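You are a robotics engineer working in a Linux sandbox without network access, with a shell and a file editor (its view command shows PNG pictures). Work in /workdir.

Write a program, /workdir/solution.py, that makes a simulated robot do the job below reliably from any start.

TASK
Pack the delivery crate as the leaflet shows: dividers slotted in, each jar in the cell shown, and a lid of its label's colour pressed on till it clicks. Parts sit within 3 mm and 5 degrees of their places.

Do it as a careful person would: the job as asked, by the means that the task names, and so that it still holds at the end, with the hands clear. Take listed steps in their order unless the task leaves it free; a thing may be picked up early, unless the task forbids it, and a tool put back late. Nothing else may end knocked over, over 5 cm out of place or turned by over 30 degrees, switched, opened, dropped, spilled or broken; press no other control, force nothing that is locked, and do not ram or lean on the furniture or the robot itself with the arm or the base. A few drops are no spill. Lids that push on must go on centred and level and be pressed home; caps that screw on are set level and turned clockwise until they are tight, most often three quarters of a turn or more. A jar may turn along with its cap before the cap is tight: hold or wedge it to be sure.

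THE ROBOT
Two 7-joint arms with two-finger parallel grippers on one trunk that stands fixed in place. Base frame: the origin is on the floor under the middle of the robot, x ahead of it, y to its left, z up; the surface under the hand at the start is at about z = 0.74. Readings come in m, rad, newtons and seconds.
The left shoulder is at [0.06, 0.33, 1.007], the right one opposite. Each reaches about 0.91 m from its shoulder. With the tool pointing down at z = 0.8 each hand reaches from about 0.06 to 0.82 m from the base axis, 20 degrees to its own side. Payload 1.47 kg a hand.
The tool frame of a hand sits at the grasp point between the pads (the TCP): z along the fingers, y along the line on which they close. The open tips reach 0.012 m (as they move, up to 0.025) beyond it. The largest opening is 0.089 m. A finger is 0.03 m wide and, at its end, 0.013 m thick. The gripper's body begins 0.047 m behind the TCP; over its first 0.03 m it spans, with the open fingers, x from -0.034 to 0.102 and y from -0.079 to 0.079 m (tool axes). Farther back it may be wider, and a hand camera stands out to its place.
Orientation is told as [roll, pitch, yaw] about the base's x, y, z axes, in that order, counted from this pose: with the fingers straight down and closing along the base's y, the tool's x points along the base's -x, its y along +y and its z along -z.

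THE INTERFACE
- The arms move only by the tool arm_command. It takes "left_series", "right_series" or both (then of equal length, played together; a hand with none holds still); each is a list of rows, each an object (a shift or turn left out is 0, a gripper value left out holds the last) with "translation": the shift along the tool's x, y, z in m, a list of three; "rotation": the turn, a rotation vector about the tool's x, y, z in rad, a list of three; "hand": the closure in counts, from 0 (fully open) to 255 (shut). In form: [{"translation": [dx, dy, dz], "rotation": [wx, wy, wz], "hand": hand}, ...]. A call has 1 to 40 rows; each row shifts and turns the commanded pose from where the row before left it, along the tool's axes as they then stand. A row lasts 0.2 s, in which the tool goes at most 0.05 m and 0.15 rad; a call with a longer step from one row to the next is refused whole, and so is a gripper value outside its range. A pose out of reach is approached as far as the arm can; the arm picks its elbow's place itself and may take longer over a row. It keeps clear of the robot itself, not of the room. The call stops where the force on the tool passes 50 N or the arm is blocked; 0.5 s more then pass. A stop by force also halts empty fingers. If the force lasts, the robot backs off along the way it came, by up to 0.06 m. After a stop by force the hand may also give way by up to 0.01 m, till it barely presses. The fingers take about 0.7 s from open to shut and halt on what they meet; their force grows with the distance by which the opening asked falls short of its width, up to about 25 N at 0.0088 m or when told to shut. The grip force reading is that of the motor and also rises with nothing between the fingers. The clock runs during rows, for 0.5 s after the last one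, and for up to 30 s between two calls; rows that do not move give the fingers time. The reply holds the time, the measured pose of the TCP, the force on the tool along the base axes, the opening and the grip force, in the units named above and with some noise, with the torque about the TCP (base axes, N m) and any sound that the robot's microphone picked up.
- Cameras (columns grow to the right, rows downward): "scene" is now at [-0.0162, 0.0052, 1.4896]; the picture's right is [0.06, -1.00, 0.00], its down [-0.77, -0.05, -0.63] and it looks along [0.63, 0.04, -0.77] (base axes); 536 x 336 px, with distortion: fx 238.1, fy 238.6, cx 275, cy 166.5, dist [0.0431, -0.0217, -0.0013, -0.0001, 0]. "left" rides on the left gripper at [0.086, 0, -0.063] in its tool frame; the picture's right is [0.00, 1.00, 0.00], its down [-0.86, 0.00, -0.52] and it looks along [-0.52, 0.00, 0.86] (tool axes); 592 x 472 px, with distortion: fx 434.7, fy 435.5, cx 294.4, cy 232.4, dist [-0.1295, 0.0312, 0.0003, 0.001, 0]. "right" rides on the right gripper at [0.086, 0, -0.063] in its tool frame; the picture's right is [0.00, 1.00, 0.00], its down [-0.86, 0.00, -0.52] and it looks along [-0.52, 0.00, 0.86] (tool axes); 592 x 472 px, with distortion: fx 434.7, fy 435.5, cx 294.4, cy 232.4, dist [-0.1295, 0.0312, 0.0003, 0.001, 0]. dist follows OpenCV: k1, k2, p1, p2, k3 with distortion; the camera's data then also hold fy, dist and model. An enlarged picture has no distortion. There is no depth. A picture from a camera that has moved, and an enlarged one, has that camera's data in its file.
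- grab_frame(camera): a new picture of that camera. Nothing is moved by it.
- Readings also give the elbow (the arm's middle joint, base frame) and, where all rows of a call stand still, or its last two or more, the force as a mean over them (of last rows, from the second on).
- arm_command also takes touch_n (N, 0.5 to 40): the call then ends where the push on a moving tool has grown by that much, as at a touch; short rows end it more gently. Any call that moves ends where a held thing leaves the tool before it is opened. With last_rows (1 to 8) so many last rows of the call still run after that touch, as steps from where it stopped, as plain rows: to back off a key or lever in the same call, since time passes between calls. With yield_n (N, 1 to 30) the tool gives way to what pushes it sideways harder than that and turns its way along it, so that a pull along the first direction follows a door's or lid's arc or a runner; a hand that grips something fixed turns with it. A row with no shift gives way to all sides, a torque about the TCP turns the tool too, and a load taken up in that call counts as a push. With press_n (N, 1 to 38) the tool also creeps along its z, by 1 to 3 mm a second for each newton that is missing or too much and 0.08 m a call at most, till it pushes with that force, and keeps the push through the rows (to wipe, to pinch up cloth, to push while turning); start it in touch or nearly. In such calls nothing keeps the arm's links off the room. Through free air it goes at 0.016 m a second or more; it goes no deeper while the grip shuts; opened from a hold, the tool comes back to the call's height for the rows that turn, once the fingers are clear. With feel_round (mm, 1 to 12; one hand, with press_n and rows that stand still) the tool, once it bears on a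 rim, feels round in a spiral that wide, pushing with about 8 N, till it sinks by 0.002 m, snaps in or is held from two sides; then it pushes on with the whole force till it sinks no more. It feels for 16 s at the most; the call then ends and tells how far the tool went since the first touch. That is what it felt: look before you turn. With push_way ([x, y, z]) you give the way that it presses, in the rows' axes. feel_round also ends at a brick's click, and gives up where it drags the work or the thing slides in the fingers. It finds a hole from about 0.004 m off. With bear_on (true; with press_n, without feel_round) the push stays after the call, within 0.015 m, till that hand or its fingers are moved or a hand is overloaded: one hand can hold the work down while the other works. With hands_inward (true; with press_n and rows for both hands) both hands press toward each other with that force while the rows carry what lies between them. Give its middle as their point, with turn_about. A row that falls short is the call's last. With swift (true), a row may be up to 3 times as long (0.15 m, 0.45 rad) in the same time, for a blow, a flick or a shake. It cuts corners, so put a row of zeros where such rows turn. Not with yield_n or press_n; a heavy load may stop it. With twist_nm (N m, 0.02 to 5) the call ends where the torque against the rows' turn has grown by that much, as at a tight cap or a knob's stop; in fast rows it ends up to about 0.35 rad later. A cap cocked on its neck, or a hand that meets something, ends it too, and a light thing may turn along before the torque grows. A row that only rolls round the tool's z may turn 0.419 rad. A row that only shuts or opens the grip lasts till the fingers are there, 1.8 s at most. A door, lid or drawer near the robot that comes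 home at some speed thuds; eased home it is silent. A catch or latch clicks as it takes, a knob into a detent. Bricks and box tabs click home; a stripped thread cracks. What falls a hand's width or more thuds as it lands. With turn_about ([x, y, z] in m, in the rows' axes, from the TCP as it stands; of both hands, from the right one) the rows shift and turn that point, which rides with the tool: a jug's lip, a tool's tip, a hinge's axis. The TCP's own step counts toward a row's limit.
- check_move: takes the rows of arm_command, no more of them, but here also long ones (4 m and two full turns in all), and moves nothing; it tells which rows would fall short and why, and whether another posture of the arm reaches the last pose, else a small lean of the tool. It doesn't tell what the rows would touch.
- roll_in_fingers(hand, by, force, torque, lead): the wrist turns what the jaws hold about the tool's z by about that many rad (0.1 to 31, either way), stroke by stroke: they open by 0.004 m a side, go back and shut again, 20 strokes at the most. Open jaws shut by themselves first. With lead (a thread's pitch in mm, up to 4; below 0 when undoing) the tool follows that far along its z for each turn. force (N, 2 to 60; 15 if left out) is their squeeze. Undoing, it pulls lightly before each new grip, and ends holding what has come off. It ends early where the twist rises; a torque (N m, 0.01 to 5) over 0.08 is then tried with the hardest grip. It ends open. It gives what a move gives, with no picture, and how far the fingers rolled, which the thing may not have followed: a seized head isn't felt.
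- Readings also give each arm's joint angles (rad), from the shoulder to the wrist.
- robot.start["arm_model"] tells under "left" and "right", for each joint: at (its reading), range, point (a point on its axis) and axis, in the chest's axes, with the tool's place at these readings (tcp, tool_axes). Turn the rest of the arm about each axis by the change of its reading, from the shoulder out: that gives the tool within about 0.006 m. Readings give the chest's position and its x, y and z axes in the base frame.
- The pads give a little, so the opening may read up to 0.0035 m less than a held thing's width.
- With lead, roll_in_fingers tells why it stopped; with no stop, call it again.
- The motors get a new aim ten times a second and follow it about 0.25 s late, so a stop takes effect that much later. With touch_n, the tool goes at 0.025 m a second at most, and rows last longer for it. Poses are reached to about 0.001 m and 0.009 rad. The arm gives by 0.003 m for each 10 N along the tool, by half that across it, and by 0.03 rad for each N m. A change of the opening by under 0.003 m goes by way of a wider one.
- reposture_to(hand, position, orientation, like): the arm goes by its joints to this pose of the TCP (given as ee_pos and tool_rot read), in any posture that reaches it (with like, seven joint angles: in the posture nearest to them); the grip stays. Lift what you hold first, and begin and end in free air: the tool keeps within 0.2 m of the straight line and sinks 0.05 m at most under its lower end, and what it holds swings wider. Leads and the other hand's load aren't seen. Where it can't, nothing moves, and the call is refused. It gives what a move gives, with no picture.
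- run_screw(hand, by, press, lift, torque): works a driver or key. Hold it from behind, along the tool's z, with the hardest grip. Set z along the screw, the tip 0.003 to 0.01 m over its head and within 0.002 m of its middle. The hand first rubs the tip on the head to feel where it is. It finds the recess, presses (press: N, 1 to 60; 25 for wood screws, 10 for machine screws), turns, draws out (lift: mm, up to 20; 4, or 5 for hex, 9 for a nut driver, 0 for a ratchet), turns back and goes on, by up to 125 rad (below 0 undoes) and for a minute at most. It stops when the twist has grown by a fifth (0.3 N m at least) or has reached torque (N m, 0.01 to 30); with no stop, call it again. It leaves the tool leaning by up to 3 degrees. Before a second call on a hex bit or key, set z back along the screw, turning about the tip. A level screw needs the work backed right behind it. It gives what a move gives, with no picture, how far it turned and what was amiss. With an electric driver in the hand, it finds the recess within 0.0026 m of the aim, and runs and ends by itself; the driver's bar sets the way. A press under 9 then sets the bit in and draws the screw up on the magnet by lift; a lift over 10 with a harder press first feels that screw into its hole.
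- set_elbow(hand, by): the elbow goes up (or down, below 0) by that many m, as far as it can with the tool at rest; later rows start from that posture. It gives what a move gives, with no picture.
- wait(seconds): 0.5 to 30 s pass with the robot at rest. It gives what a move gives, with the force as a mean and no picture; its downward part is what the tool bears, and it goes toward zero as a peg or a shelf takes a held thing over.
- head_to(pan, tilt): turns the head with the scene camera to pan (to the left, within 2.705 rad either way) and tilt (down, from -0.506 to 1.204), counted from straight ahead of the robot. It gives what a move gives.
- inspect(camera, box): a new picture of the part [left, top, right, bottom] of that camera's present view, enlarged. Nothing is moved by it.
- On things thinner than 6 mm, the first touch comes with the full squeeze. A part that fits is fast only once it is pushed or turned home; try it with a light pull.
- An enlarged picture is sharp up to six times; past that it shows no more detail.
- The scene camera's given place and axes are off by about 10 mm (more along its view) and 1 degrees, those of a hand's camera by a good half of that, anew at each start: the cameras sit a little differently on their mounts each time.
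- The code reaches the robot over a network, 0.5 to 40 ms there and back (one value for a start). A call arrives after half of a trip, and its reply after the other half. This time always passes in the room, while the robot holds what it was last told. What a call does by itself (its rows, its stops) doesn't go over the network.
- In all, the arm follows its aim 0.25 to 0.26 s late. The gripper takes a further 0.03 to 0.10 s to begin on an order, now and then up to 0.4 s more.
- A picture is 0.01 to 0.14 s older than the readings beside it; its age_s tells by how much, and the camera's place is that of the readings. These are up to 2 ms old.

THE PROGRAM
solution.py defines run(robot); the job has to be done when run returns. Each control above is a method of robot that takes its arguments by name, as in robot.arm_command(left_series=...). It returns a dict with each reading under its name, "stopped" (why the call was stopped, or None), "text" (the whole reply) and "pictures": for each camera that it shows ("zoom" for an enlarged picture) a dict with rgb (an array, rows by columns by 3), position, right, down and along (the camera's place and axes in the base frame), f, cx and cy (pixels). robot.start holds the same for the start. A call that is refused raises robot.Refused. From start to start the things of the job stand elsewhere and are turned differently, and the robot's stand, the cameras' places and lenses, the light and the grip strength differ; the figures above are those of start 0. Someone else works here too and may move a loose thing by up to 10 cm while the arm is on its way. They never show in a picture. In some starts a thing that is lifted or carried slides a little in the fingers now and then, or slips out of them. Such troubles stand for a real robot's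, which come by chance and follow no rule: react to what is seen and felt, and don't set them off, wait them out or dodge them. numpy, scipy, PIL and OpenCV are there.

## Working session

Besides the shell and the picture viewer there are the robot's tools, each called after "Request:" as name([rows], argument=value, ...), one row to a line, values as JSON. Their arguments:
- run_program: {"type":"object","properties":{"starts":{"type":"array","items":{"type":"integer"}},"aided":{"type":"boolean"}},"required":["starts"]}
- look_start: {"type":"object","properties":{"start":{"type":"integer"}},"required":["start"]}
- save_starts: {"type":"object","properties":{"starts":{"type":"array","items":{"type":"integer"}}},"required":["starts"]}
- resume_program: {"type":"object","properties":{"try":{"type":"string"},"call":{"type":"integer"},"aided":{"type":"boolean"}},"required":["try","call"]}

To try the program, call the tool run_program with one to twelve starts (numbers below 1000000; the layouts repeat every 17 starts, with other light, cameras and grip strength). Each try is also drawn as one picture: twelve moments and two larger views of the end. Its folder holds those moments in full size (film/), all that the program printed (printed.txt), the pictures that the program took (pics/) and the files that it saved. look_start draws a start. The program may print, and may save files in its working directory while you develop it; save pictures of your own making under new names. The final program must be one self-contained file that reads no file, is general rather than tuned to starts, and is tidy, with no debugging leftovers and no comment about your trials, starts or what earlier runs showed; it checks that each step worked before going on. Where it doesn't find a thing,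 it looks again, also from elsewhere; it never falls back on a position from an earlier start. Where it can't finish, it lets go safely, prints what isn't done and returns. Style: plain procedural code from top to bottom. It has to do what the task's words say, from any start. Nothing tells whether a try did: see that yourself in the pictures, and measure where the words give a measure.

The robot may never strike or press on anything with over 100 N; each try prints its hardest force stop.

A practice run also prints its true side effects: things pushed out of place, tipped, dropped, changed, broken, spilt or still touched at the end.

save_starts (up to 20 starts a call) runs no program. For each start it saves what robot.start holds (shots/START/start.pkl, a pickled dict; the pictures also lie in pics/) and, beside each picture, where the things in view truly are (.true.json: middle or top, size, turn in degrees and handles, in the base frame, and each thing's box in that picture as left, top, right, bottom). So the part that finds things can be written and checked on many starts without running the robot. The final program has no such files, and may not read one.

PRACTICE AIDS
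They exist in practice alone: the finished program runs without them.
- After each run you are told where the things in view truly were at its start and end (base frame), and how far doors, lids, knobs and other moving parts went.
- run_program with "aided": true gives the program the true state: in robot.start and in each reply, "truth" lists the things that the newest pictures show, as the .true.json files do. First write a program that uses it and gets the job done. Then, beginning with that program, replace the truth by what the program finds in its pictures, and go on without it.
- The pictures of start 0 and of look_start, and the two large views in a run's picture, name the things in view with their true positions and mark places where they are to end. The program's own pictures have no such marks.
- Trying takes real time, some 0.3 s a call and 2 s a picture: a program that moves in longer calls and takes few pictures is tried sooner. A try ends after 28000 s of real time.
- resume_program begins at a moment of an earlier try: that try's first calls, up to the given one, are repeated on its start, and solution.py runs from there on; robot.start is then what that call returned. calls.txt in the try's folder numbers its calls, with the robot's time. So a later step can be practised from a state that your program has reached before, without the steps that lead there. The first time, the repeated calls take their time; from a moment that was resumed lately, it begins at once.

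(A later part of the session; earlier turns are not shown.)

```bash
cd /workdir && cat src/35_shapes.py src/40_find.py
```

```text
# ---------------------------------------------------------------- the parts' shapes

def crate_boxes(pose, shrink=0.0):
    """The four walls with their liners."""
    a, b, boxes = CRATE_L / 2 - shrink, CRATE_W / 2 - shrink, []
    deep, top = WALL + LINER - 2 * shrink, (LINER_H - shrink if shrink else CRATE_H)
    for s in (-1, 1):
        boxes += [box(pose, (-a, s * b, 0), (a, s * (b - deep), top)), box(pose, (s * a, -b, 0), (s * (a - deep), b, top))]
    return boxes


def crate_shape(eye):
    """The rim's outer edge, the liners' inner edge and the sides of the slots."""
    bevel = 0.00025
    a, b, rim = CRATE_L / 2 - bevel, CRATE_W / 2 - bevel, CRATE_H - bevel
    c, d = CRATE_L / 2 - WALL - LINER + bevel, CRATE_W / 2 - WALL - LINER + bevel
    top, gap, low = LINER_H - bevel, SLOT / 2 + bevel, CRATE_FLOOR + 0.006
    edges = []
    for s in (-1, 1):
        edges += [line((-a, s * b, rim), (a, s * b, rim), (0, -s, 0)), line((s * a, -b, rim), (s * a, b, rim), (-s, 0, 0), 0.003)]
        edges += [line((k * PITCH + gap, s * d, top), ((k + 1) * PITCH - gap, s * d, top), (0, s, 0)) for k in range(-2, 2)]
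        for t in (-1, 1):
            edges.append(line((s * c, t * gap, top), (s * c, t * d, top), (s, 0, 0), 0.003))
            if s * eye[0] < c - 0.03:
                edges.append(line((s * c, t * gap, low), (s * c, t * gap, top), (0, t, 0), 0.003))
            if s * eye[1] < d - 0.03:
                edges += [line((k * PITCH + t * gap, s * d, low), (k * PITCH + t * gap, s * d, top), (t, 0, 0), 0.003)
                          for k in (-1, 0, 1)]
    edges = np.vstack(edges)
    return edges[~hidden(edges[:, :3], eye, crate_boxes(np.eye(4), 0.0006))]


def tray_shape(eye):
    """The straight parts of the rim's outer edge, but for those whose outer wall shows."""
    a, b, corner, edges = TRAY_L / 2, TRAY_W / 2, 0.02, []
    for s in (-1, 1):
        if s * eye[1] < b + 0.2 * eye[2]:
            edges.append(line((-a, s * b, TRAY_H), (a, s * b, TRAY_H), (0, -s, 0), trim=corner))
        if s * eye[0] < a + 0.2 * eye[2]:
            edges.append(line((s * a, -b, TRAY_H), (s * a, b, TRAY_H), (-s, 0, 0), trim=corner))
    return np.vstack(edges)


def rack_boxes(pose):
    """The rack's plate and its two rails, from the pose of the long divider in it."""
    near, far = -0.015, 3 * RACK_PITCH + 0.015
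    rails = [box(pose, (s * RAIL_ASIDE - 0.005, near, 0), (s * RAIL_ASIDE + 0.005, far, RAIL_H)) for s in (-1, 1)]
    return rails + [box(pose, (-0.075, near, -RACK_FLOOR), (0.075, far, 0))]


def divider_pieces(length):
    """A divider as rectangles (x from, x to, z from, z to): the long one is notched from above, a short one from below."""
    notches, (low, high) = ((-PITCH, 0, PITCH), (0, HIGH - NOTCH)) if length == LONG else ((0,), (NOTCH, HIGH))
    cuts = [-length / 2] + [x + s * SLOT / 2 for x in notches for s in (-1, 1)] + [length / 2]
    return [(a, b, low, high) if k % 2 else (a, b, 0, HIGH) for k, (a, b) in enumerate(zip(cuts, cuts[1:]))]


def divider_boxes(length, pose, shrink=0.0):
    return [box(pose, (a + shrink, -THICK / 2 + shrink, low + shrink), (b - shrink, THICK / 2 - shrink, high - shrink))
            for a, b, low, high in divider_pieces(length)]


def divider_shape(length):
    pieces, bevel = divider_pieces(length), 0.0001
    side, edges = THICK / 2 - bevel, []
    for k, (a, b, low, high) in enumerate(pieces):
        for s in (-1, 1):
            edges += [line((a, s * side, z), (b, s * side, z), (0, -s, way), 0.003)
                      for z, way in ((low + bevel, 1), (high - bevel, -1))]
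        if k % 2 == 0:
            for x, way, near in ((a + bevel, 1, k - 1), (b - bevel, -1, k + 1)):
                bottom, top = (0, HIGH) if near in (-1, len(pieces)) else (HIGH - NOTCH, HIGH) if length == LONG else (0, NOTCH)
                edges += [line((x, s * side, bottom), (x, s * side, top), (way, -s, 0), 0.002) for s in (-1, 1)]
                edges += [line((x, -side, z), (x, side, z), (way, 0, up), 0.0011)
                          for z, up in ((bevel, 1), (HIGH - bevel, -1)) if bottom <= z <= top]
    edges, solid = np.vstack(edges), divider_boxes(length, np.eye(4), 0.0003)
    return lambda eye: edges[~hidden(edges[:, :3], eye, solid)]


def arc(radius, z, start, stop, inward_r, inward_z, count):
    angles = np.linspace(start, stop, count)
    out = np.stack([np.cos(angles), np.sin(angles), 0 * angles], 1)
    return np.c_[radius * out + z * UP, np.cross(UP, out), inward_r * out + inward_z * UP]


def flanks(radius, low, high, facing, half):
    return [line(radius * heading(facing + s * half) + low * UP, radius * heading(facing + s * half) + high * UP,
                 -heading(facing + s * half), 0.002) for s in (-1, 1)]


def lid_shape(eye):
    """The outline of a lid, from whichever side; its upper edge is rounded off."""
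    facing, half = np.arctan2(eye[1], eye[0]), np.arccos(min(1, LID_R / max(np.hypot(eye[0], eye[1]), 1e-6)))
    bevel, way = 0.0004, 1 if eye[2] > LID_H / 2 else -1
    near, far = [(LID_R - bevel, LID_H - bevel), (LID_R, 0)][::way]
    edges = [arc(*near, facing + half, facing + 2 * np.pi - half, -1, -way, int(70 - 22 * half))]
    if half > 0.3:
        edges += [arc(*far, facing - half, facing + half, -1, way, int(22 * half))]
    return np.vstack(edges + (flanks(LID_R, 0.001, LID_H - 0.001, facing, half) if half > 1.0 else []))


def band_shape(eye):
    """The upper and lower edge of a jar's label."""
    facing, half = np.arctan2(eye[1], eye[0]), np.arccos(min(0.9, JAR_R / max(np.hypot(eye[0], eye[1]), 1e-6)))
    return np.vstack([arc(JAR_R, z, facing - 0.85 * half, facing + 0.85 * half, 0, way, 40) for z, way in ((BAND_LOW, 1), (BAND_HIGH, -1))])


def jar_shape(eye):
    """The edges of a jar's pale glass: at its label and on both sides of its rim."""
    label = band_shape(eye) * [1, 1, 1, 1, 1, 1, -1, -1, -1]
    return np.vstack([label] + [arc(RIM_R + s * 0.0011, RIM_Z, 0, 2 * np.pi, -s, 0, 48) for s in (-1, 1)])


def foot_shape(eye):
    """The outline of a jar's foot, which is wider than its neck."""
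    facing, half = np.arctan2(eye[1], eye[0]), np.arccos(min(1, JAR_R / max(np.hypot(eye[0], eye[1]), 1e-6)))
    middle = facing if eye[2] > 0 else facing + np.pi
    return np.vstack(flanks(JAR_R, 0.002, 0.016, facing, half) + [arc(JAR_R, 0.0005, middle - 1.2, middle + 1.2, -1, 1, 30)])


def hollow_shape(_):
    """The inner edge of a lid's skirt, which shows when the lid lies upside down."""
    return arc(LID_R - 0.0035, 0, 0, 2 * np.pi, 1, 0, 48)


def round_boxes(radius, high, pose):
    """A jar or lid as boxes that together come close to its round outline."""
    return [box(pose @ flat(0, 0, 0, k * np.pi / 4), (-radius, -0.414 * radius, 0), (radius, 0.414 * radius, high))
            for k in range(4)]


def leaflet_boxes(pose):
    return [box(pose, (-LEAFLET_W / 2, -0.006, 0), (LEAFLET_W / 2, 0, LEAFLET_H))]


# For the round parts: the shape of what is coloured on them, the height of its middle, and the least score of a find.
ROUND = {"lid": {"shape": lid_shape, "seen": LID_H / 2, "least": 0.7},
         "jar": {"shape": band_shape, "seen": (BAND_LOW + BAND_HIGH) / 2, "least": 0.45}}


# ---------------------------------------------------------------- finding things

def best_overlays(image, grid, yaws, pattern, z):
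    """A few distinct level poses at which a pattern, a function of a thing's own x and y, agrees best with an image of a grid."""
    cell = grid[0, 1, 0] - grid[0, 0, 0]
    u, v = np.meshgrid(*[np.arange(-85, 86) * cell] * 2)
    found, kept = [], []
    for yaw in yaws * DEG:
        kernel = pattern(u * np.cos(yaw) + v * np.sin(yaw), v * np.cos(yaw) - u * np.sin(yaw)).astype(np.float32)
        score = cv2.filter2D(image, -1, kernel, borderType=cv2.BORDER_CONSTANT)
        row, column = np.unravel_index(score.argmax(), score.shape)
        found.append((score.max(), flat(*grid[row, column, :2], z, yaw)))
    for _, pose in sorted(found, key=lambda entry: -entry[0]):
        if all(apart(pose, other) > 0.012 or abs(wrap(yaw_of(pose) - yaw_of(other), np.pi)) > 7 * DEG for other in kept):
            kept.append(pose)
    return kept[:4]


def best_fitting(view, name, shape, guesses, far, spread, gap):
    """Of the fits near some guessed poses, the one with the greatest share of edges, and that share."""
    tries = []
    for guess in guesses:
        pose = best_match([view], name, shape, guess, around(guess, far, 0.0015, np.arange(-3, 3.1, 1) * DEG), gap=gap)
        pose, shares = refit([view], name, shape, pose, spread, reaches=(2.5 * gap, 2, 1.5))
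        tries.append((pose, shares[0]))
    return max(tries, key=lambda one: one[1])


def find_crate(view):
    """The crate's pose up to half a turn, from its bright rim, and the share of its edges that fit."""
    def rim(x, y):
        return np.abs(np.minimum(CRATE_L / 2 - np.abs(x), CRATE_W / 2 - np.abs(y)) - 0.0035) < 0.0035

    best = (None, -1)
    # To a camera that is not yet set right the table may seem higher or lower than it is.
    for z in TABLE + np.array([0, -0.02, 0.02, -0.04, 0.04]):
        grid = level_grid((0.2, -0.5), (0.95, 0.5), 0.002, z + CRATE_H)
        pixels = project(view, grid)
        warm = sample(view["rgb"][..., 0] - view["rgb"][..., 2], pixels).clip(0)
        ridge = np.tanh(4 * (warm / (cv2.GaussianBlur(warm, (0, 0), 4) + 0.3 * warm.mean()) - 0.8)) * in_picture(view, pixels)
        guesses = best_overlays(ridge - cv2.GaussianBlur(ridge, (0, 0), 5), grid, np.arange(-180, 0, 2), rim, z)
        best = max(best, best_fitting(view, "wood", crate_shape, guesses, 0.009, [0.01, 0.01, 0.01, 0.02, 0.02, 0.03], 1.5), key=lambda one: one[1])
        if best[1] > 0.85:
            break
    pose, share = best
    sight = pose[:3, 3] - eye_of(view)[:3, 3]
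    return flat(*(pose[:3, 3] + sight * (TABLE - pose[2, 3]) / sight[2]), yaw_of(pose)), share


def find_tray(view, hand):
    """The pose of the pale tray on a hand's side, and the share of its edges that fit."""
    def border(x, y):
        depth = np.minimum(TRAY_L / 2 - np.abs(x), TRAY_W / 2 - np.abs(y))
        return np.sign(depth) * (np.abs(depth) < 0.015)

    grid = level_grid((0.2, min(0, SIDE[hand] * 0.7)), (0.95, max(0, SIDE[hand] * 0.7)), 0.003, TABLE + TRAY_H)
    pixels = project(view, grid)
    red, _, blue = np.moveaxis(sample(view["rgb"], pixels), -1, 0)
    pale = np.tanh(blue / np.percentile(blue, 80)) * np.clip(blue / (red + 0.01), 0, 0.7) * in_picture(view, pixels)
    guesses = best_overlays(pale, grid, np.arange(-30, 31, 1.5), border, TABLE)
    return best_fitting(view, "glass", tray_shape, guesses[:2], 0.016, ON_TABLE, 1.5)


def match_crate(view, crate, far):
    """The crate's pose as one uncalibrated view shows it, no farther off than given, and the share of its edges that fit."""
    sight, best = unit(view["pose"][:3, 3] - crate[:3, 3]), (crate, 0)
    for nearer in sorted(np.arange(-2 * far / 3, 2 * far / 3 + 0.003, 0.006) * (2.2 if view["camera"] == "scene" else 1), key=abs):
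        pose = shifted(crate, nearer * sight)
        pose = best_match([view], "wood", crate_shape, pose, around(pose, far, 0.003, np.arange(-3, 3.1, 1.5) * DEG), gap=2.5)
        pose = best_match([view], "wood", crate_shape, pose, around(pose, 0.008, 0.001, (-0.7 * DEG, 0, 0.7 * DEG)), gap=1.2)
        pose, shares = refit([view], "wood", crate_shape, pose, [0.005, 0.005, 0.005, 0.012, 0.012, 0.02], reaches=(4, 3, 2, 1.5))
        best = max(best, (pose, shares[0]), key=lambda one: one[1])
        if best[1] > 0.94:
            break
    return best


def calibrate(views, crate, far):
    """Fits the crate's pose and the cameras' mounting errors together; returns the pose and each view's share."""
    cameras = sorted({view["camera"] for view in views})
    spread = [0.02, 0.02, 0.00005, 0.05]
    for camera in cameras:
        spread += [0.008, 0.008, 0.02] + [0.012] * 3 if camera == "scene" else [0.005, 0.005, 0.01] + [0.008] * 3

    def placed(view):
        at = 4 + 6 * cameras.index(view["camera"])
        return lambda x: (shifted(crate, x[:3]) @ flat(0, 0, 0, x[3]), eye_of(view, x[at:at + 6]))

    # Each view is first matched by itself; the common start is what agrees best with them all.
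    marks = np.array([(x * CRATE_L / 2, y * CRATE_W / 2, CRATE_H) for x in (-1, 0, 1) for y in (-1, 1)])
    goals = []
    for view in views:
        pose, share = match_crate(view, crate, far)
        if share > 0.75:
            goals.append((view, project(view, apply(pose, marks))))

    def misses(x):
        parts = [(project(view, apply(placed(view)(x)[0], marks), placed(view)(x)[1]) - goal).ravel() for view, goal in goals]
        return np.concatenate(parts + [0.5 * x / spread])

    start = optimize.least_squares(misses, np.zeros(len(spread)), x_scale=spread, loss="soft_l1").x
    x, shares = fit([(view, "wood", crate_shape, placed(view), ()) for view in views], spread, (3, 2, 1.5), start)
    for k, camera in enumerate(cameras):
        known["mount"][camera] = x[4 + 6 * k:10 + 6 * k]
    return placed(views[0])(x)[0], shares


def balance_colours(views, crate):
    """Notes the gains that take each camera's colour cast out, from how the crate's floor looks in it."""
    floor = apply(crate, level_grid((-0.1, -0.03), (0.1, 0.03), 0.005, CRATE_FLOOR).reshape(-1, 3))
    for camera, wood in WOOD.items():
        pixels = [(view, project(view, floor)) for view in views if view["camera"] == camera]
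        colours = np.vstack([sample(view["rgb"], spots[in_picture(view, spots)]) for view, spots in pixels]) + 1e-4
        known["balance"][camera] = wood / np.median(colours / colours[:, 1:2], 0)


def dots_on_front(views, crate):
    """How red the two dots are on the crate's side at -y, in the view that shows them best."""
    spots = apply(crate, [(s * 0.086 + x, -CRATE_W / 2, 0.019) for s in (-1, 1) for x in (-0.004, 0, 0.004)])
    best = 0.0
    for view in views:
        pixels, eye = project(view, spots), eye_of(view)[:3, 3]
        seen = in_picture(view, pixels) & ~hidden(spots, eye, hands_in(view))
        if seen.any() and unit(eye - crate[:3, 3] + CRATE_W / 2 * crate[:3, 1]) @ crate[:3, 1] < -0.1:
            best = max(best, sample(channel(view, "red"), pixels[seen]).mean())
    return best


def rack_places(rack):
    """The dividers' kinds and poses in the rack, from the long one's pose."""
    return [("short divider" if k else "long divider", rack @ frame((0, k * RACK_PITCH, 0))) for k in range(4)]


def rack_shape(eye):
    places, edges = rack_places(np.eye(4)), []
    for kind, pose in places:
        part = KINDS[kind]["shape"](eye - pose[:3, 3])
        part[:, :3] += pose[:3, 3]
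        others = [one for other, at in places if at is not pose for one in KINDS[other]["boxes"](at)]
        edges.append(part[(part[:, 2] > 0.016) & ~hidden(part[:, :3], eye, others)])
    return np.vstack(edges)


def find_rack(view):
    """The long divider's pose in the full rack and the share of the dividers' edges that fit."""
    def outline(x, y):
        depth = np.maximum(np.minimum(LONG / 2 - np.abs(x), np.minimum(y + 0.02, 0.012 - y)),
                           np.minimum(SHORT / 2 - np.abs(x), np.minimum(y, 3 * RACK_PITCH + 0.012 - y)))
        return (depth > 0) - 0.7 * ((depth <= 0) & (depth > -0.012))

    grid = level_grid((0.3, -0.5), (1.0, 0.5), 0.003, TABLE + RACK_FLOOR + HIGH - 0.01)
    pixels = project(view, grid)
    board = sample(channel(view, "board"), pixels) * in_picture(view, pixels)
    guesses = best_overlays(board, grid, np.arange(-135, -44, 3), outline, TABLE + RACK_FLOOR)
    return best_fitting(view, "any", rack_shape, guesses, 0.012, [0.005, 0.005, 0.001, 0.003, 0.003, 0.02], 1.0)


def round_scores(view, kind, places, blockers):
    """How well the outline of a standing jar or lid shows at each place, by colour."""
    eye = eye_of(view)
    middles = places + UP * ROUND[kind]["seen"]
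    way = eye[:3, 3] - middles
    seen = in_picture(view, project(view, middles), 12)
    seen[seen] = ~hidden(middles[seen], eye[:3, 3], hands_in(view) + list(blockers))
    if kind == "jar":
        seen &= np.hypot(way[:, 0], way[:, 1]) > 0.25 * way[:, 2] + JAR_R
    edges = ROUND[kind]["shape"](np.array([0.15, 0, 0.2]))[::3]
    pairs = np.stack([edges[:, :3] + side * 0.0035 * edges[:, 6:9] for side in (1, -1)])
    facing = unit(way[seen] * (1, 1, 0))[:, None, None]
    pixels = project(view, places[seen, None, None] + pairs[..., :1] * facing + pairs[..., 1:2] * np.cross(UP, facing) + pairs[..., 2:] * UP)
    scores = np.zeros((len(COLOURS), len(places)))
    for row, colour in zip(scores, COLOURS):
        inside, outside = np.moveaxis(sample(channel(view, colour), pixels), 1, 0)
        clear = np.tanh(np.minimum(inside - outside, 3 * inside - 0.06) / (0.04 + 0.5 * inside.clip(0)))
        # A label's lettering does not count against it.
        row[seen] = np.sort(clear.clip(0 if kind == "jar" else -1), 1)[:, :int(0.7 * len(edges))].mean(1)
    return scores


def find_round(views, kind, z, blockers):
    """The jars or lids that the views show standing at a level, as (colour, pose), clearest first."""
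    grid = level_grid((0.33, -0.7), (1.03, 0.7), 0.003, z)
    maps = np.max([round_scores(view, kind, grid.reshape(-1, 3), blockers) for view in views], 0).reshape(-1, *grid.shape[:2])
    found = []
    for colour, row, column in np.argwhere((maps == ndimage.maximum_filter(maps, (1, 9, 9))) & (maps > ROUND[kind]["least"])):
        found.append((maps[colour, row, column], COLOURS[colour], frame(grid[row, column])))
    kept = []
    for _, colour, pose in sorted(found, key=lambda entry: -entry[0]):
        if all(apart(pose, other) > 0.045 for _, other in kept):
            log('  found', kind, colour, '%.2f' % _, six(pose)[:2])  #dev
            kept.append((colour, pose))
    return kept


def find_plan(view):
    """The colours of the leaflet's eight discs, back row first and from the left, and the leaflet's pose; or None."""
    discs = []
    for colour, level in zip(COLOURS, (0.25, 0.21, 0.11, 0.11)):
        mask = cv2.morphologyEx((channel(view, colour) > level).astype(np.uint8), cv2.MORPH_OPEN, np.ones((3, 3)))
        _, _, stats, middles = cv2.connectedComponentsWithStats(mask)
        discs += [(area, colour, middle) for (_, _, wide, high, area), middle in zip(stats[1:], middles[1:])
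                  if area > 30 and 0.6 < area / (wide * high) < 0.92 and 0.6 < wide / high < 1.7]
    discs = sorted(discs, key=lambda disc: -disc[0])[:24]
    middles, areas = np.array([disc[2] for disc in discs]), np.array([disc[0] for disc in discs])
    lattice = np.array([(column, row) for row in range(2) for column in range(4)], float)
    for a, b, c in itertools.permutations(range(len(discs)), 3):
        along, down = (middles[b] - middles[a]) / 3, middles[c] - middles[a]
        pitch = np.linalg.norm(along)
        if along[0] < 0.8 * pitch or down[1] < 0.5 * pitch or np.linalg.norm(down) > 1.3 * pitch:
            continue
        gaps = np.linalg.norm((middles[a] + lattice @ [along, down])[:, None] - middles, axis=2)
        chosen = gaps.argmin(1)
        if gaps.min(1).max() < 0.2 * pitch and areas[chosen].min() > max(0.6 * areas[chosen].max(), 0.25 * pitch ** 2):
            return [discs[k][1] for k in chosen], leaflet_at(view, middles[chosen])
    return None


def leaflet_at(view, discs):
    """The leaflet's pose, with z up its leaning sheet, from the pixels of its plan's discs."""
    rows = [on_level(view, pixels, TABLE + 0.002 + (PLAN_UP + up * PLAN_PITCH) * np.cos(LEAFLET_LEAN))
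            for pixels, up in ((discs[:4], 0.5), (discs[4:], -0.5))]
    along = sum(row[3] - row[0] for row in rows)
    axes = rot(UP * np.arctan2(along[1], along[0])) @ rot((-LEAFLET_LEAN, 0, 0))
    return frame(np.mean(rows, (0, 1)), axes) @ frame((-PLAN_ASIDE, 0, -PLAN_UP))
```

```bash
cd /workdir && cat src/45_plan.py
```

```text
# ---------------------------------------------------------------- choosing poses for the hands

def rim_points(length, width, z, corner=0.0):
    corners = [(-length / 2, -width / 2, z), (length / 2, -width / 2, z), (length / 2, width / 2, z), (-length / 2, width / 2, z)]
    points = np.vstack([line(a, b, UP, 0.005, 0)[:, :3] for a, b in zip(corners, corners[1:] + corners)])
    inner = np.array([length / 2 - corner, width / 2 - corner, z])
    core = np.clip(points, -inner, inner)
    return core + corner * unit(points - core)


def round_points(radius, high):
    rings = [(radius, z) for z in np.linspace(0, high, int(high / 0.012) + 2)] + [(radius / 2, 0), (radius / 2, high)]
    return np.vstack([arc(min(r, NECK_R) if z > NECK_Z else r, z, 0, 2 * np.pi, 0, 0, int(1200 * r))[:, :3] for r, z in rings])


def divider_kind(length, tips):
    boxes = functools.partial(divider_boxes, length)
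    return {"boxes": boxes, "points": points_in(boxes(np.eye(4)), 0.009), "shape": divider_shape(length),
            "size": (length, THICK, HIGH), "tips": tips, "lean": 45}


def round_kind(radius, high, shape, tips, lean):
    return {"boxes": functools.partial(round_boxes, radius, high), "points": round_points(radius, high), "shape": shape,
            "size": (2 * radius, 2 * radius, high), "tips": tips, "lean": lean}


# For each kind of thing: the boxes that may hide what is behind it, and points on it that the hands keep clear of.
# For the parts also: their shape in pictures, their size, the height of the finger tips above their foot,
# and how far the hand may lean while putting them in place.
KINDS = {
    "long divider": divider_kind(LONG, 0.016),
    "short divider": divider_kind(SHORT, 0.018),
    "jar": round_kind(JAR_R, JAR_H, band_shape, 0.048, 15),
    "lid": round_kind(LID_R, LID_H, lid_shape, 0.002, 20),
    "crate": {"boxes": crate_boxes,
              "points": np.vstack([rim_points(CRATE_L - inset, CRATE_W - inset, z)
                                   for inset in (0, 2 * (WALL + LINER)) for z in (CRATE_H / 2, CRATE_H)])},
    "tray": {"boxes": lambda pose: [],
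             "points": np.vstack([rim_points(TRAY_L - inset, TRAY_W - inset, TRAY_H, 0.015) for inset in (0, 0.012)])},
    "rack": {"boxes": lambda pose: [], "points": points_in(rack_boxes(np.eye(4)), 0.011)},
    "leaflet": {"boxes": leaflet_boxes, "points": points_in(leaflet_boxes(np.eye(4)), 0.012)},
}


def obstacles(near, skip):
    """Points on the known things round a pose, and where the fingers have met something."""
    points = [apply(thing["pose"], KINDS[thing["kind"]]["points"]) for thing in known["things"] if thing is not skip]
    points = np.vstack(points + known["felt"])
    return points[np.linalg.norm(points[:, :2] - near[:2, 3], axis=1) < 0.35]


def clearance(tool, points, width, shut=None):
    """How far a hand stays from the nearest of the points, up to ROOM; below zero if it meets them or the table."""
    near, least = apply(inverse(tool), points), ROOM
    near = near[(np.abs(near[:, :2]) < 0.115).all(1)]
    for k, (pose, half) in enumerate(hand_boxes(np.eye(4), width, shut=shut)):
        # The finger tips come down gently and may graze what a part rests on.
        middle = pose[:3, 3] - UP * (0.002 if k >= 4 else 0)
        if apply(tool, middle)[2] - np.abs(tool[2, :3]) @ half < TABLE + (0 if k >= 4 else ROOM):
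            return -1.0
        beyond = np.abs(near - middle) - half
        least = np.min(np.linalg.norm(beyond.clip(0), axis=1) + beyond.max(1).clip(None, 0), initial=least)
    return least


def tool_at(place, yaw, lean=0.0):
    """A tool pose. Its camera lies opposite to the yaw's heading; a lean tips the fingers towards the camera."""
    return frame(place, rot(UP * yaw) @ DOWN @ rot((0, lean, 0)))


def tip_and_yaw(hand, tool):
    """A tool's turn, split into the tipping of its axis and the yaw that the wrist has wound up."""
    axis = np.cross(-UP, tool[:3, 2])
    tip = unit(axis) * tipping(tool)
    middle = SIDE[hand] * 160 * DEG
    return tip, middle + wrap(yaw_of(rot(-tip) @ tool[:3, :3] @ DOWN) - middle)


def tipping(tool):
    """The angle between a tool's axis and straight down."""
    return np.pi - tilt_of(tool)


def stretch(hand, tool):
    """How far the arm's wrist is from its shoulder with the tool at a pose."""
    way = apply(tool, (0, 0, -0.247)) - SHOULDER[hand]
    along = way @ tool[:3, 2]
    return np.hypot(along, np.sqrt(way @ way - along ** 2) - 0.076)


def best_tool(hand, options, thing, width, shut=None, rise=RISE, yaw=None):
    """Of (cost, tool) options, the one that is cheap, clear of other things and in reach, also when raised.

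    Returns its merit and the tool; the tool is None if no option will do.
    """
    points, best = obstacles(options[0][1], thing), (-np.inf, None)
    for cost, tool in options:
        wound = tip_and_yaw(hand, tool)[1]
        reach = max(stretch(hand, shifted(tool, UP * up)) for up in (0, rise))
        cost += 0.003 * reach + 0.0004 * abs(wound - (SIDE[hand] * 135 * DEG if yaw is None else yaw))
        if ROOM - cost > best[0] and 0.25 < reach < 0.638 and abs(SIDE[hand] * wound - 160 * DEG) < 135 * DEG:
            room = clearance(tool, points, width, shut)
            if room > 0.001 and room - cost > best[0]:
                best = (room - cost, tool)
    return best


def to_take(width):
    """The fingers' opening for going round a thing of this width."""
    return max(width + 0.012, 0.022)


def to_leave(width):
    """The fingers' opening for drawing off it."""
    return max(width + 0.009, 0.016)


def turns_of(kind):
    """The turns about its own z that leave a part as it is."""
    return np.arange(0, 360, 7.5 if kind in ROUND else 180) * DEG


def stance(kind, pose):
    """How a part lies: "standing", "upside down" or "lying", a frame under it whose z points up through it, and
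    its size along that frame's axes."""
    length, thick, high = KINDS[kind]["size"]
    pose = upright(pose) if tilt_of(pose) < 6 * DEG else pose
    rising = pose[2, :3]
    if abs(rising[2]) > (np.cos(50 * DEG) if kind in ROUND else abs(rising[1])):
        name, x, z, size = "standing" if rising[2] > 0 else "upside down", (1, 0, 0), UP * np.sign(rising[2]), (length, thick, high)
    elif kind in ROUND:
        name, x, z, size = "lying", UP, unit(rising * (1, 1, 0)), (high, thick, length)
    else:
        name, x, z, size = "lying", (1, 0, 0), unit(rising * (0, 1, 0)), (length, high, thick)
    return name, pose @ frame(UP * high / 2 - z * size[2] / 2, np.c_[x, np.cross(z, x), z]), size


def grasps(kind, pose, lean, anyhow=False):
    """The (cost, tool) options that would grip a part at a pose.

    A part that does not stand is taken near an end, which leaves room for the other hand.
    With anyhow, a divider may also be taken at other places and less deeply.
    """
    name, base, (length, width, high) = stance(kind, pose)
    tips = 0.001 + high / 10 if name == "lying" else KINDS[kind]["tips"]
    end, options = max(length / 2 - 0.023, 0), []
    for turn in (0, np.pi) if name == "lying" else turns_of(kind):
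        if kind in DIVIDERS and name != "standing":
            places = [(0, np.array((s * end, 0, 0))) for s in (-1, 1)]
        elif name == "lying":
            places = [(0, np.array((-end, 0, 0)))]
        else:
            places = [(0, heading(turn) * (0.033 if kind == "short divider" else -min(0.008, 0.025 * np.sin(lean))))]
        if anyhow and kind in DIVIDERS:
            others = (0.085, end, end + 0.016) if kind == "long divider" else (end, end + 0.016)
            places += [(0.005, np.array((s * x, 0, 0))) for x in others for s in (-1, 1)]
            places += [(cost + 0.002, place + UP * 0.012) for cost, place in places if name != "lying"]
        for cost, place in places:
            tool = base @ tool_at(place + UP * (tips + 0.015 * np.sin(lean)), turn, lean) @ frame(-UP * finger_reach(width))
            options.append((cost + 0.008 * tipping(tool), tool))
    return options


def choose_grasp(thing, goal=None):
    """The merit, hand and tool pose of the best grasp with which the thing can also be put at the goal."""
    kind, best = thing["kind"], (-np.inf, None, None)
    name, _, (_, width, _) = stance(kind, thing["pose"])
    if goal is not None and name != "standing":
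        return best
    for lean in np.arange(0, 61 if goal is None else KINDS[kind]["lean"] + 1, 5) * DEG:
        taking = grasps(kind, thing["pose"], lean, goal is None)
        for hand in SIDE:
            # A divider that lies flat is best passed on with its upper edge towards the other hand.
            options = [(cost + 0.004 * (SIDE[hand] * tool[:3, 1] @ thing["pose"][:3, 2] < -0.5), tool) for cost, tool in taking]
            merit, tool = best_tool(hand, options, thing, to_take(width), width)
            if goal is not None and merit + ROOM > best[0]:
                merit += best_tool(hand, grasps(kind, goal, lean), thing, to_leave(width), width, goal_rise(goal))[0]
            elif goal is not None:
                continue
            if merit > best[0]:
                best = (merit, hand, tool)
    return best


def goal_rise(goal):
    """How far above a goal the thing for it is carried."""
    return max(TABLE + RISE - goal[2, 3], 0.04)


def choose_placing(goal):
    """The tool pose that sets the held thing at a goal, turned as suits the hand; None if there is none."""
    hand, thing, hold, width = (known["held"][key] for key in ("hand", "thing", "hold", "width"))
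    options = [(0, goal @ flat(0, 0, 0, turn) @ inverse(hold)) for turn in turns_of(thing["kind"])]
    if tipping(options[0][1]) > 70 * DEG:
        return None
    return best_tool(hand, options, thing, to_leave(width), width, goal_rise(goal), tip_and_yaw(hand, tool_of(hand))[1])[1]


def choose_meeting():
    """The poses at which the holding hand offers its part in the air and the other hand takes it as if it stood."""
    giver, thing, hold, width = (known["held"][key] for key in ("hand", "thing", "hold", "width"))
    kind, standing = thing["kind"], frame(UP * 2 * TABLE)
    giving, middle = standing @ inverse(hold), standing @ frame(UP * KINDS[kind]["size"][2] / 2)
    points = points_in(hand_boxes(giving, to_take(width), shut=width), 0.008)
    across, best = KINDS[kind]["size"][1], (-np.inf, None, None)
    for lean in (0, 10 * DEG, 20 * DEG):
        for cost, taking in grasps(kind, standing, lean)[::3 if kind in ROUND else 1]:
            room = clearance(taking, points, to_take(across) + 0.006, across)
            # The hands come from their own sides, and the pair may be rolled about the line between them.
            between = unit(apply(giving, -UP * 0.5) - apply(taking, -UP * 0.5)) * SIDE[giver]
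            aside = unit(np.cross(between, (0.6, 0.7, 0.4)))
            facing = inverse(frame(middle[:3, 3], np.c_[aside, between, np.cross(aside, between)]))
            for roll in np.arange(0, 360 if room > 0.002 else 0, 15) * DEG:
                tools = [frame(MEETING, rot((0, roll, 0))) @ facing @ tool for tool in (giving, taking)]
                merit = room - cost + sum(best_tool(hand, [(0.01 * tipping(tool), tool)], thing, width, rise=0)[0]
                                          for hand, tool in zip((giver, OTHER[giver]), tools))
                if merit > best[0]:
                    best = (merit, *tools)
    return best[1:]


def choose_pusher(thing, way, far):
    """The hand and tool pose that would push a part along a way with the side of the shut finger tips; or None."""
    own = apply(thing["pose"], KINDS[thing["kind"]]["points"])
    middle, low, top = own.mean(0), own[:, 2].min(), own[:, 2].max()
    in_line = own[np.abs((own - middle) @ np.cross(UP, way)) < 0.018]
    last = in_line[(in_line @ way).argmin()]
    behind = middle + way * ((last - middle) @ way - 0.021)
    ahead, options = obstacles(thing["pose"], thing), []
    for z, (turn, lean) in itertools.product(np.linspace(low + 0.003, top - 0.0025, 5), ((np.pi, 0), (0, 0), (0, 0.25), (0, 0.5))):
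        tool = tool_at((*behind[:2], z + 0.015 * np.sin(lean)), np.arctan2(way[1], way[0]) + turn, lean) @ frame(-UP * finger_reach(0))
        if z < low + 0.035 and all(clearance(shifted(tool, way * step), ahead, 0) > 0.001 for step in np.arange(0.02, far + 0.02, 0.02)):
            options.append((0.02 * lean + 0.3 * (z - low), tool))
    if not options:
        return None
    (_, tool), hand = max(((best_tool(hand, options, None, 0), hand) for hand in SIDE), key=lambda option: option[0][0])
    return None if tool is None else (hand, tool)


def shoves(thing, distances):
    """The (way, distance, hand, tool pose) of the pushes that a thing has room for; short ones into the open come first."""
    pose, own = thing["pose"], apply(thing["pose"], KINDS[thing["kind"]]["points"])
    others = obstacles(pose, thing)
    others = others[(others[:, 2] > own[:, 2].min() + 0.002) & ~(in_crate(others) & (thing is known["crate"])), :2]
    outline = spatial.KDTree(own[:, :2])

    def crowding(shift, within):
        return np.exp(-(outline.query(others - shift[:2], distance_upper_bound=3 * within)[0] / within) ** 2).sum()

    # The table ends a little in front of the crate.
    front = min(known["crate"]["pose"][0, 3] - CRATE_W / 2 + 0.01, own[:, 0].mean() - 0.005)
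    ways = [heading(yaw_of(pose) + turn * DEG) for turn in range(0, 360, 15 if thing["kind"] in ROUND else 90)]
    ways.sort(key=lambda way: crowding(0.025 * way, 0.015))
    for far in distances:
        ways = [way for way in ways if crowding(far * way, 0.004) < 1.2 * crowding(0 * way, 0.004) + 2 and (own + far * way)[:, 0].mean() > front]
        for way in ways[:8]:
            pusher = choose_pusher(thing, way, far + 0.01)
            if pusher is not None:
                yield way, far, *pusher


def choose_shove(thing):
    """What to push, with which way, distance, hand and tool pose, so that a part can be gripped or else comes into the open."""
    fallback = None
    for pushed, distances in ((known["crate"], () if in_crate(thing["pose"][:3, 3]) else (0.01, 0.02)),
                              (thing, (0.015, 0.03, 0.05, 0.07, 0.1, 0.13))):
        for way, far, hand, tool in shoves(pushed, distances):
            move_thing(pushed, shifted(pushed["pose"], far * way))
            frees = choose_grasp(thing)[1] is not None
            move_thing(pushed, shifted(pushed["pose"], -far * way))
            if frees:
                return pushed, way, far + 0.008, hand, tool
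            if pushed is thing and far <= 0.05 and (fallback is None or far > fallback[2]):
                fallback = (thing, way, far, hand, tool)
    if fallback is None:
        raise Trouble(f"there is no way to grip the {thing['kind']}")
    return fallback


def choose_pin(hand):
    """The tool pose at which a hand's shut finger tips would hold down the tray next to the other hand; or None."""
    other = tool_of(OTHER[hand])
    spots = [spot for spot in tray_spots(0.03) if apart(spot, other) < 0.16]
    beside = np.vstack([points_in(hand_boxes(shifted(other, -UP * up), WIDE_OPEN, 0.01), 0.01) for up in (-0.04, 0, 0.07)])
    options = []
    for spot, lean in itertools.product(spots, (0, 0.4, 0.7, 0.9)):
        place = spot[:3, 3] + UP * (0.004 + 0.015 * np.sin(lean))
        tool = tool_at(place, np.arctan2(*(SHOULDER[hand] - place)[1::-1]), lean) @ frame(-UP * finger_reach(0))
        if stretch(hand, tool) < 0.64 and clearance(tool, beside, 0) > 0.001:
            options.append((0.2 * apart(spot, other), tool))
    return best_tool(hand, options, None, 0, rise=0.07)[1] if options else None


def tray_spots(margin):
    """Places all over the trays' floors, this far or farther from their edges."""
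    half = np.array([TRAY_L, TRAY_W]) / 2 - margin
    return [frame(place) for tray in things_of("tray") for place in apply(tray["pose"], level_grid(-half, half, 0.015, TRAY_FLOOR).reshape(-1, 3))]


def viewpoint(hand, target, yaw, lean, distance):
    """A tool pose whose camera has the target in the part of its picture that the fingers leave free."""
    tool = tool_at((0, 0, 0), SIDE[hand] * yaw * DEG, lean * DEG)
    return shifted(tool, target - apply(tool, CAMERA_AT + distance * np.array([-np.sin(24 * DEG), 0, np.cos(24 * DEG)])))


def choose_viewpoint(hand, thing, yaw):
    """A tool pose from which the hand's camera sees a thing aslant, with as little as may be in the way."""
    target = thing["pose"][:3, 3] + UP * (ROUND[thing["kind"]]["seen"] if thing["kind"] in ROUND else HIGH)
    blockers, options = solids(thing["pose"], thing), []
    for turn, (lean, distance, cost) in itertools.product(range(30, 300, 15), ((-12, 0.25, 0), (0, 0.25, 0.002), (62, 0.31, 0.004))):
        tool = viewpoint(hand, target, turn, lean, distance)
        eye = apply(tool, CAMERA_AT)
        near = target + [JAR_R * heading(np.arctan2(*(eye - target)[1::-1]) + aside) - UP * 0.005 for aside in (-0.9, 0, 0.9)]
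        options.append((cost + 0.006 * hidden(near, eye, blockers).mean(), tool))
    return best_tool(hand, options, None, WIDE_OPEN, rise=0, yaw=yaw)[1]
```

```bash
cd /workdir && cat src/50_motion.py src/60_track.py
```

```text
# ---------------------------------------------------------------- moving

def tool_of(hand):
    return tool_in(known["reading"], hand)


def rows_along(hand, poses, step=0.04):
    """The rows that lead from pose to pose in straight lines."""
    rows = []
    for a, b in zip(poses, poses[1:]):
        (tip_a, yaw_a), (tip_b, yaw_b) = tip_and_yaw(hand, a), tip_and_yaw(hand, b)
        turn = np.hypot(np.linalg.norm(tip_b - tip_a), yaw_b - yaw_a)
        count = int(max(np.linalg.norm(b[:3, 3] - a[:3, 3]) / step, turn / 0.135)) + 1
        last = a
        for share in np.arange(1, count + 1) / count:
            now = frame(a[:3, 3] + share * (b[:3, 3] - a[:3, 3]),
                        rot(tip_a + share * (tip_b - tip_a)) @ rot(UP * (yaw_a + share * (yaw_b - yaw_a))) @ DOWN)
            change = inverse(last) @ now
            rows.append({"translation": change[:3, 3].tolist(), "rotation": rotvec(change[:3, :3]).tolist()})
            last = now
    return rows


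def rows_by(hand, shift, step):
    """The rows of a straight shift, given in the base's axes."""
    count = int(np.linalg.norm(shift) / step) + 1
    return [{"translation": (np.asarray(shift) @ tool_of(hand)[:3, :3] / count).tolist()} for _ in range(count)]


def rest(count):
    return [{} for _ in range(count)]


def take_reading(reading):
    """Notes a reply and returns why its call stopped, or None. Raises Trouble if the held thing is gone."""
    known["reading"] = reading
    known["heard"] += str(reading.get("heard", ""))
    if known["held"]:
        hand, thing = known["held"]["hand"], known["held"]["thing"]
        if reading[hand + "_width"] < 0.5 * known["held"]["width"] or "left the tool" in (reading["stopped"] or ""):
            log('SLIP', thing["kind"], six(held_pose()), st(hand))  #dev
            if "place" not in thing:
                thing.update(pose=flat(*held_pose()[:2, 3], TABLE), astray=True)
            known["held"] = None
            raise Trouble("it slipped out of the fingers")
    return reading["stopped"]


def holds(hand):
    return known["held"] is not None and known["held"]["hand"] == hand


def held_pose():
    return tool_of(known["held"]["hand"]) @ known["held"]["hold"]


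def play(robot, hand, rows, **options):
    for first in range(0, len(rows), 40):
        stopped = take_reading(robot.arm_command(**{hand + "_series": rows[first:first + 40]}, **options))
        if stopped:
            return stopped
    return None


def move(robot, hand, *poses, step=0.04):
    """Goes through free air to the last of the poses."""
    def arrived():
        miss = inverse(tool_of(hand)) @ poses[-1]
        return np.linalg.norm(miss[:3, 3]) < 0.003 and np.linalg.norm(rotvec(miss[:3, :3])) < 0.03

    stopped = play(robot, hand, rows_along(hand, (tool_of(hand),) + poses, step) + rest(3))
    if not stopped and not arrived():
        stopped = play(robot, hand, rest(4))
    for raise_elbow in (False, True):
        if not stopped and not arrived():
            log('  short', diff(tool_of(hand), poses[-1]), known["reading"][hand + "_joint angles"])  #dev
            if raise_elbow:
                take_reading(robot.set_elbow(hand=hand, by=0.2))
            stopped = play(robot, hand, rows_along(hand, (tool_of(hand), poses[-1]), step / 2) + rest(4))
    if stopped or not arrived():
        raise Stuck(f"the {hand} arm did not arrive")


def reposture(robot, hand, tool, like):
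    offset = known["offset"][hand]
    angles = Rotation.from_matrix(rot(-offset[3:]) @ tool[:3, :3] @ DOWN).as_euler("xyz")
    try:
        take_reading(robot.reposture_to(hand=hand, position=(tool[:3, 3] - offset[:3]).tolist(),
                                        orientation=angles.tolist(), like=list(like)))
    except robot.Refused:
        log('  refused')  #dev
        move(robot, hand, tool)


def settle(robot, hand, goal, near=0.0005, tries=4):
    """Brings the tool, which is in free air and close by, as near to a pose as the arm's smallest steps allow."""
    aim = goal
    for _ in range(tries):
        reposture(robot, hand, aim, known["reading"][hand + "_joint angles"])
        miss = tool_of(hand) @ inverse(goal)
        turn = rotvec(miss[:3, :3])
        if apart(tool_of(hand), goal) < near and abs(turn[2]) < 6 * near:
            return
        aim = frame(goal[:3, 3], rot(-0.5 * turn) @ aim[:3, :3])


def feel_to(robot, hand, place, force, step):
    """Goes gently to a place, and tells whether it touched something on the way."""
    return bool(play(robot, hand, rows_by(hand, place - tool_of(hand)[:3, 3], step) + rest(1), touch_n=force))


def lower(robot, hand, z, force, step):
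    """Goes gently straight down to a height, and tells whether it touched something on the way."""
    place = tool_of(hand)[:3, 3]
    return place[2] > z and feel_to(robot, hand, np.r_[place[:2], z], force, step)


def lift(robot, hand, by):
    """Raises the tool, gently at first."""
    start = min(by, 0.03)
    if play(robot, hand, rows_by(hand, UP * start, 0.006) + rows_by(hand, UP * (by - start), 0.025) + rest(1)):
        raise Trouble(f"the {hand} hand caught on something")


def force_after(robot, hand, shift, still):
    """Makes a small shift, stands still for some rows and returns the force on the tool."""
    play(robot, hand, rows_by(hand, shift, 0.003) + rest(still))
    return np.array(known["reading"].get(hand + "_mean force", known["reading"][hand + "_contact_force"]))


def set_opening(robot, hand, width):
    counts = np.interp(width, [0, 0.012, 0.026, 0.047, 0.068, WIDE_OPEN], [255, 220, 180, 120, 60, 0])
    play(robot, hand, [{"hand": int(counts)}] + rest(2))
    return known["reading"][hand + "_width"]


def look(robot, camera, window=None):
    if window is None:
        picture = robot.grab_frame(camera=camera)["pictures"][camera]
    else:
        picture = robot.inspect(camera=camera, box=[int(side) for side in window])["pictures"]["zoom"]
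    return make_view(picture, camera, known["reading"])


def zoom(robot, low, high):
    """The scene camera's enlarged picture of a box in the room."""
    pixels = project(known["scene"], np.array(list(itertools.product(*zip(low, high)))))
    return look(robot, "scene", np.r_[np.maximum(pixels.min(0), 0), np.minimum(pixels.max(0), known["scene"]["rgb"].shape[1::-1])])


def park_pose(hand):
    """A place out of the other hand's way and out of the scene camera's view; with a load, over the table."""
    return tool_at((0.47, SIDE[hand] * 0.43, 0.93) if holds(hand) else (0.30, SIDE[hand] * 0.52, 1.05), SIDE[hand] * 90 * DEG)


def travel(robot, hand, goal):
    """Goes to a pose over the tops of all things, and only straight out and back near the leaflet."""
    if apart(goal, park_pose(hand)) > 0.02:
        park(robot, OTHER[hand])
    start = tool_of(hand)
    way = [shifted(pose, (0.62 - pose[0, 3], 0, max(0, 0.93 - pose[2, 3]))) for pose in (start, goal) if pose[0, 3] > 0.7]
    move(robot, hand, *way, goal)


def park(robot, *hands):
    """Takes hands to their parking places, where an arm that has wound itself up gets its elbow up again."""
    for hand in hands:
        pose = frame(park_pose(hand)[:3, 3], (tool_of(hand) if holds(hand) else park_pose(hand))[:3, :3])
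        stuck = False
        if apart(tool_of(hand), pose) > 0.02:
            try:
                travel(robot, hand, pose)
            except Stuck:
                stuck = True
                play(robot, hand, rows_by(hand, UP * max(1.0 - tool_of(hand)[2, 3], 0), 0.02))
        joints = np.array(known["reading"][hand + "_joint angles"])
        if stuck or joints[5] < 0 or (not holds(hand) and np.abs(joints - ELBOW_UP).max() > 0.8):
            reposture(robot, hand, shifted(pose, UP * max(1.0 - pose[2, 3], 0)), ELBOW_UP)


# ---------------------------------------------------------------- keeping track of things
# A thing is a dict with its kind and pose, its colour if it has one, and its place in the crate once it is packed.
# A part that has fallen or is not where it was is marked as astray.

def things_of(*kinds):
    return [thing for thing in known["things"] if thing["kind"] in kinds]


def loose(kind, colour=None):
    return [thing for thing in things_of(kind) if thing.get("colour") == colour and "place" not in thing]


def packed(kind):
    return [thing for thing in things_of(kind) if "place" in thing]


def among(thing, things):
    return any(thing is other for other in things)


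def is_held(thing):
    return known["held"] is not None and known["held"]["thing"] is thing


def boxes_of(thing):
    return [] if thing.get("astray") else KINDS[thing["kind"]]["boxes"](held_pose() if is_held(thing) else thing["pose"])


def solids(near, skip=None):
    """The boxes of the known things round a pose, which may hide what is there."""
    return [one for thing in known["things"] if thing is not skip and (near is None or is_held(thing) or apart(thing["pose"], near) < 0.2)
            for one in boxes_of(thing)]


def in_crate(points):
    return (np.abs(apply(inverse(known["crate"]["pose"]), points)[..., :2]) < (CRATE_L / 2, CRATE_W / 2)).all(-1)


def move_thing(moved, pose):
    """Notes a thing's new pose; what is packed goes with the crate."""
    change = pose @ inverse(moved["pose"])
    for thing in known["things"]:
        if thing is moved or (moved is known["crate"] and "place" in thing):
            thing["pose"] = change @ thing["pose"]


def refit_crate(views):
    """Follows a small shift of the crate; the views must show it about where it was."""
    def lids_agree(pose):
        # Little shows of a full crate, but its lids have to move with it.
        return sum(match_scores(views, lid["colour"], lid_shape, lid["pose"], [pose @ inverse(crate["pose"]) @ lid["pose"]], gap=2.5)[0]
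                   for lid in packed("lid")) / 8

    crate = known["crate"]
    pose, shares = follow(views, "wood", crate_shape, crate["pose"], ON_TABLE, solids(crate["pose"], crate),
                          around(crate["pose"], 0.012, 0.002), 1.5, bonus=lids_agree)
    log('  crate', diff(pose, crate["pose"])[[0, 1, 5]], np.array(shares))  #dev
    if max(shares) < 0.55:
        raise Trouble("the crate is not where it was")
    move_thing(crate, pose)


def seek_crate(view):
    """Finds the crate again, wherever it has been moved."""
    try:
        refit_crate([view])
    except Trouble:
        pose, before = find_crate(view)[0], known["crate"]["pose"]
        move_thing(known["crate"], pose @ flat(0, 0, 0, 0 if pose[:3, 0] @ before[:3, 0] > 0 else np.pi))
        log('  CRATE NOW', six(known["crate"]["pose"]))  #dev
        refit_crate([view])


def refit_trays(views):
    """Measures the trays' rims more finely where the views show enough of them."""
    for tray in things_of("tray"):
        pose, shares = refit(views, "glass", tray_shape, tray["pose"], ON_TABLE, solids(None), (8, 4, 2, 1.5))
        if max(shares) > 0.5:
            log('  tray', diff(pose, tray["pose"])[[0, 1, 5]], np.array(shares))  #dev
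            tray["pose"] = pose


def refit_thing(views, thing, search=0.012):
    """Measures a standing part; the views must show it about where it was."""
    kind, pose, inside = thing["kind"], thing["pose"], "place" in thing
    name, shape, blockers = thing.get("colour", "any"), KINDS[kind]["shape"], solids(pose, thing)
    if kind in ROUND:
        if inside and kind == "jar":
            # In the crate's shade the shiny label loses its colour.
            name, shape = "glass", jar_shape
        tilt = 0.05 if kind == "lid" and not inside else 1e-4
        spread = [0.004, 0.004, 1e-4 if inside else 0.002, tilt, tilt, 1e-4]
    else:
        spread, search = [0.002, 0.002, 0.0002, 0.003, 0.004 if inside else 0.001, 0.01], 0.003
    pose, shares = follow(views, name, shape, pose, spread, blockers, around(pose, search, search / 14), 1.2 if name == "glass" else 2.5)
    log('  thing', kind, diff(pose, thing["pose"]), np.array(shares), 'z %.1f' % (pose[2, 3] * 1e3))  #dev
    if max(shares) < (0.3 if name in COLOURS and kind == "jar" else 0.5 if kind in ROUND or views[0]["camera"] in SIDE else 0.72):
        raise Trouble(f"the {kind} is not where it was")
    thing["pose"] = pose


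def refit_held(views):
    """Measures how the held thing sits in the fingers, between which it may have slid or swung."""
    held = known["held"]
    thing, tool = held["thing"], tool_of(held["hand"])
    pose, pads = tool @ held["hold"], tool @ frame(UP * 0.012)
    name, shape, blockers = thing.get("colour", "any"), KINDS[thing["kind"]]["shape"], solids(pose, thing)
    # The crate behind a divider has edges that run the same way, so its colour has to count as well.
    far, swing, starts, weight = (0.021, 36, 8, 1) if thing["kind"] in DIVIDERS else (0.014, 20, 1, 0)
    steps = np.linspace(-far, far, 29)
    slid = [frame((x, 0, z)) @ turn for turn in [frame(axes=rot((0, angle * DEG, 0))) for angle in range(-swing, swing + 1, 2)]
            for x in steps for z in steps]
    best = follow(views, name, shape, pose, [0.003, 0.0003, 0.003, 0.002, 0.03, 0.003], blockers,
                  pads @ np.array(slid) @ inverse(pads) @ pose, 2.0, pads, starts, lambda pose: weight * on_colour(views, thing, pose))
    log('  held', six(inverse(pose) @ best[0]), np.array(best[1]))  #dev
    if max(best[1]) < 0.3:
        raise Trouble(f"the {thing['kind']} cannot be made out in the fingers")
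    held["hold"] = inverse(tool) @ best[0]


def misplacement(thing):
    """How far a packed thing is from its place, and by what angle it is tilted or turned."""
    miss = inverse(known["crate"]["pose"] @ thing["place"]) @ thing["pose"]
    turn = 0 if thing["kind"] in ROUND else abs(wrap(yaw_of(miss), np.pi))
    return np.linalg.norm(miss[:3, 3]), max(tilt_of(miss), turn)


def note_rack(view):
    """Follows the rack and the dividers that stand in it; one that does not is astray."""
    rack = things_of("rack")[0]
    waiting = [thing for kind in DIVIDERS for thing in loose(kind) if not thing.get("astray")]
    if waiting:
        first = waiting[0]
        shape, others = KINDS[first["kind"]]["shape"], solids(first["pose"], first)
        if refit([view], "any", shape, first["pose"], ON_TABLE, others)[1][0] < 0.72:
            moves = [pose @ inverse(rack["pose"]) for pose in around(rack["pose"], 0.11, 0.002, np.arange(-6, 7, 3) * DEG)]
            scores = sum(match_scores([view], "any", KINDS[thing["kind"]]["shape"], thing["pose"], moves @ thing["pose"],
                                      solids(thing["pose"], thing), 1.0) for thing in waiting)
            log('  rack moved?', six(moves[scores.argmax()]), scores.max() / len(waiting))  #dev
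            if len(waiting) > 1 and scores.max() > 0.5 * len(waiting):
                for thing in waiting + [rack]:
                    thing["pose"] = moves[scores.argmax()] @ thing["pose"]
    for thing in waiting:
        try:
            refit_thing([view], thing)
        except Trouble:
            thing["astray"] = True


def note_round(views):
    """Notes the loose jars and lids that the views show standing, and returns those that may be a stray one."""
    unseen = [thing for thing in things_of(*ROUND) if "place" not in thing and not thing.get("astray")]
    crate, sightings = known["crate"]["pose"], []
    blockers = [one for thing in known["things"] if not among(thing, unseen) for one in boxes_of(thing)]
    blockers.append(box(crate, (-CRATE_L / 2, -CRATE_W / 2, 0), (CRATE_L / 2, CRATE_W / 2, CRATE_FLOOR + 0.002)))
    for kind in ROUND:
        new = []
        for colour, pose in find_round(views, kind, TABLE + TRAY_FLOOR / 2, blockers):
            old = [thing for thing in loose(kind, colour) if among(thing, unseen) and apart(thing["pose"], pose) < 0.03]
            if old:
                old[0]["pose"], unseen = pose, [thing for thing in unseen if thing is not old[0]]
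            else:
                new.append({"kind": kind, "colour": colour, "pose": pose})
        for find in new:
            if any(apart(find["pose"], thing["pose"]) < 0.04 for thing in things_of(*ROUND) if not thing.get("astray") and not among(thing, unseen)):
                continue
            alike = [thing for thing in things_of(kind) if thing["colour"] == find["colour"]]
            moved = [thing for thing in alike if among(thing, unseen) and apart(thing["pose"], find["pose"]) < 0.12]
            if any(thing.get("astray") for thing in alike):
                sightings.append(find)
            elif moved:
                moved[0]["pose"], unseen = find["pose"], [thing for thing in unseen if thing is not moved[0]]
            elif len(alike) < 2:
                known["things"].append(find)
    return sightings
```

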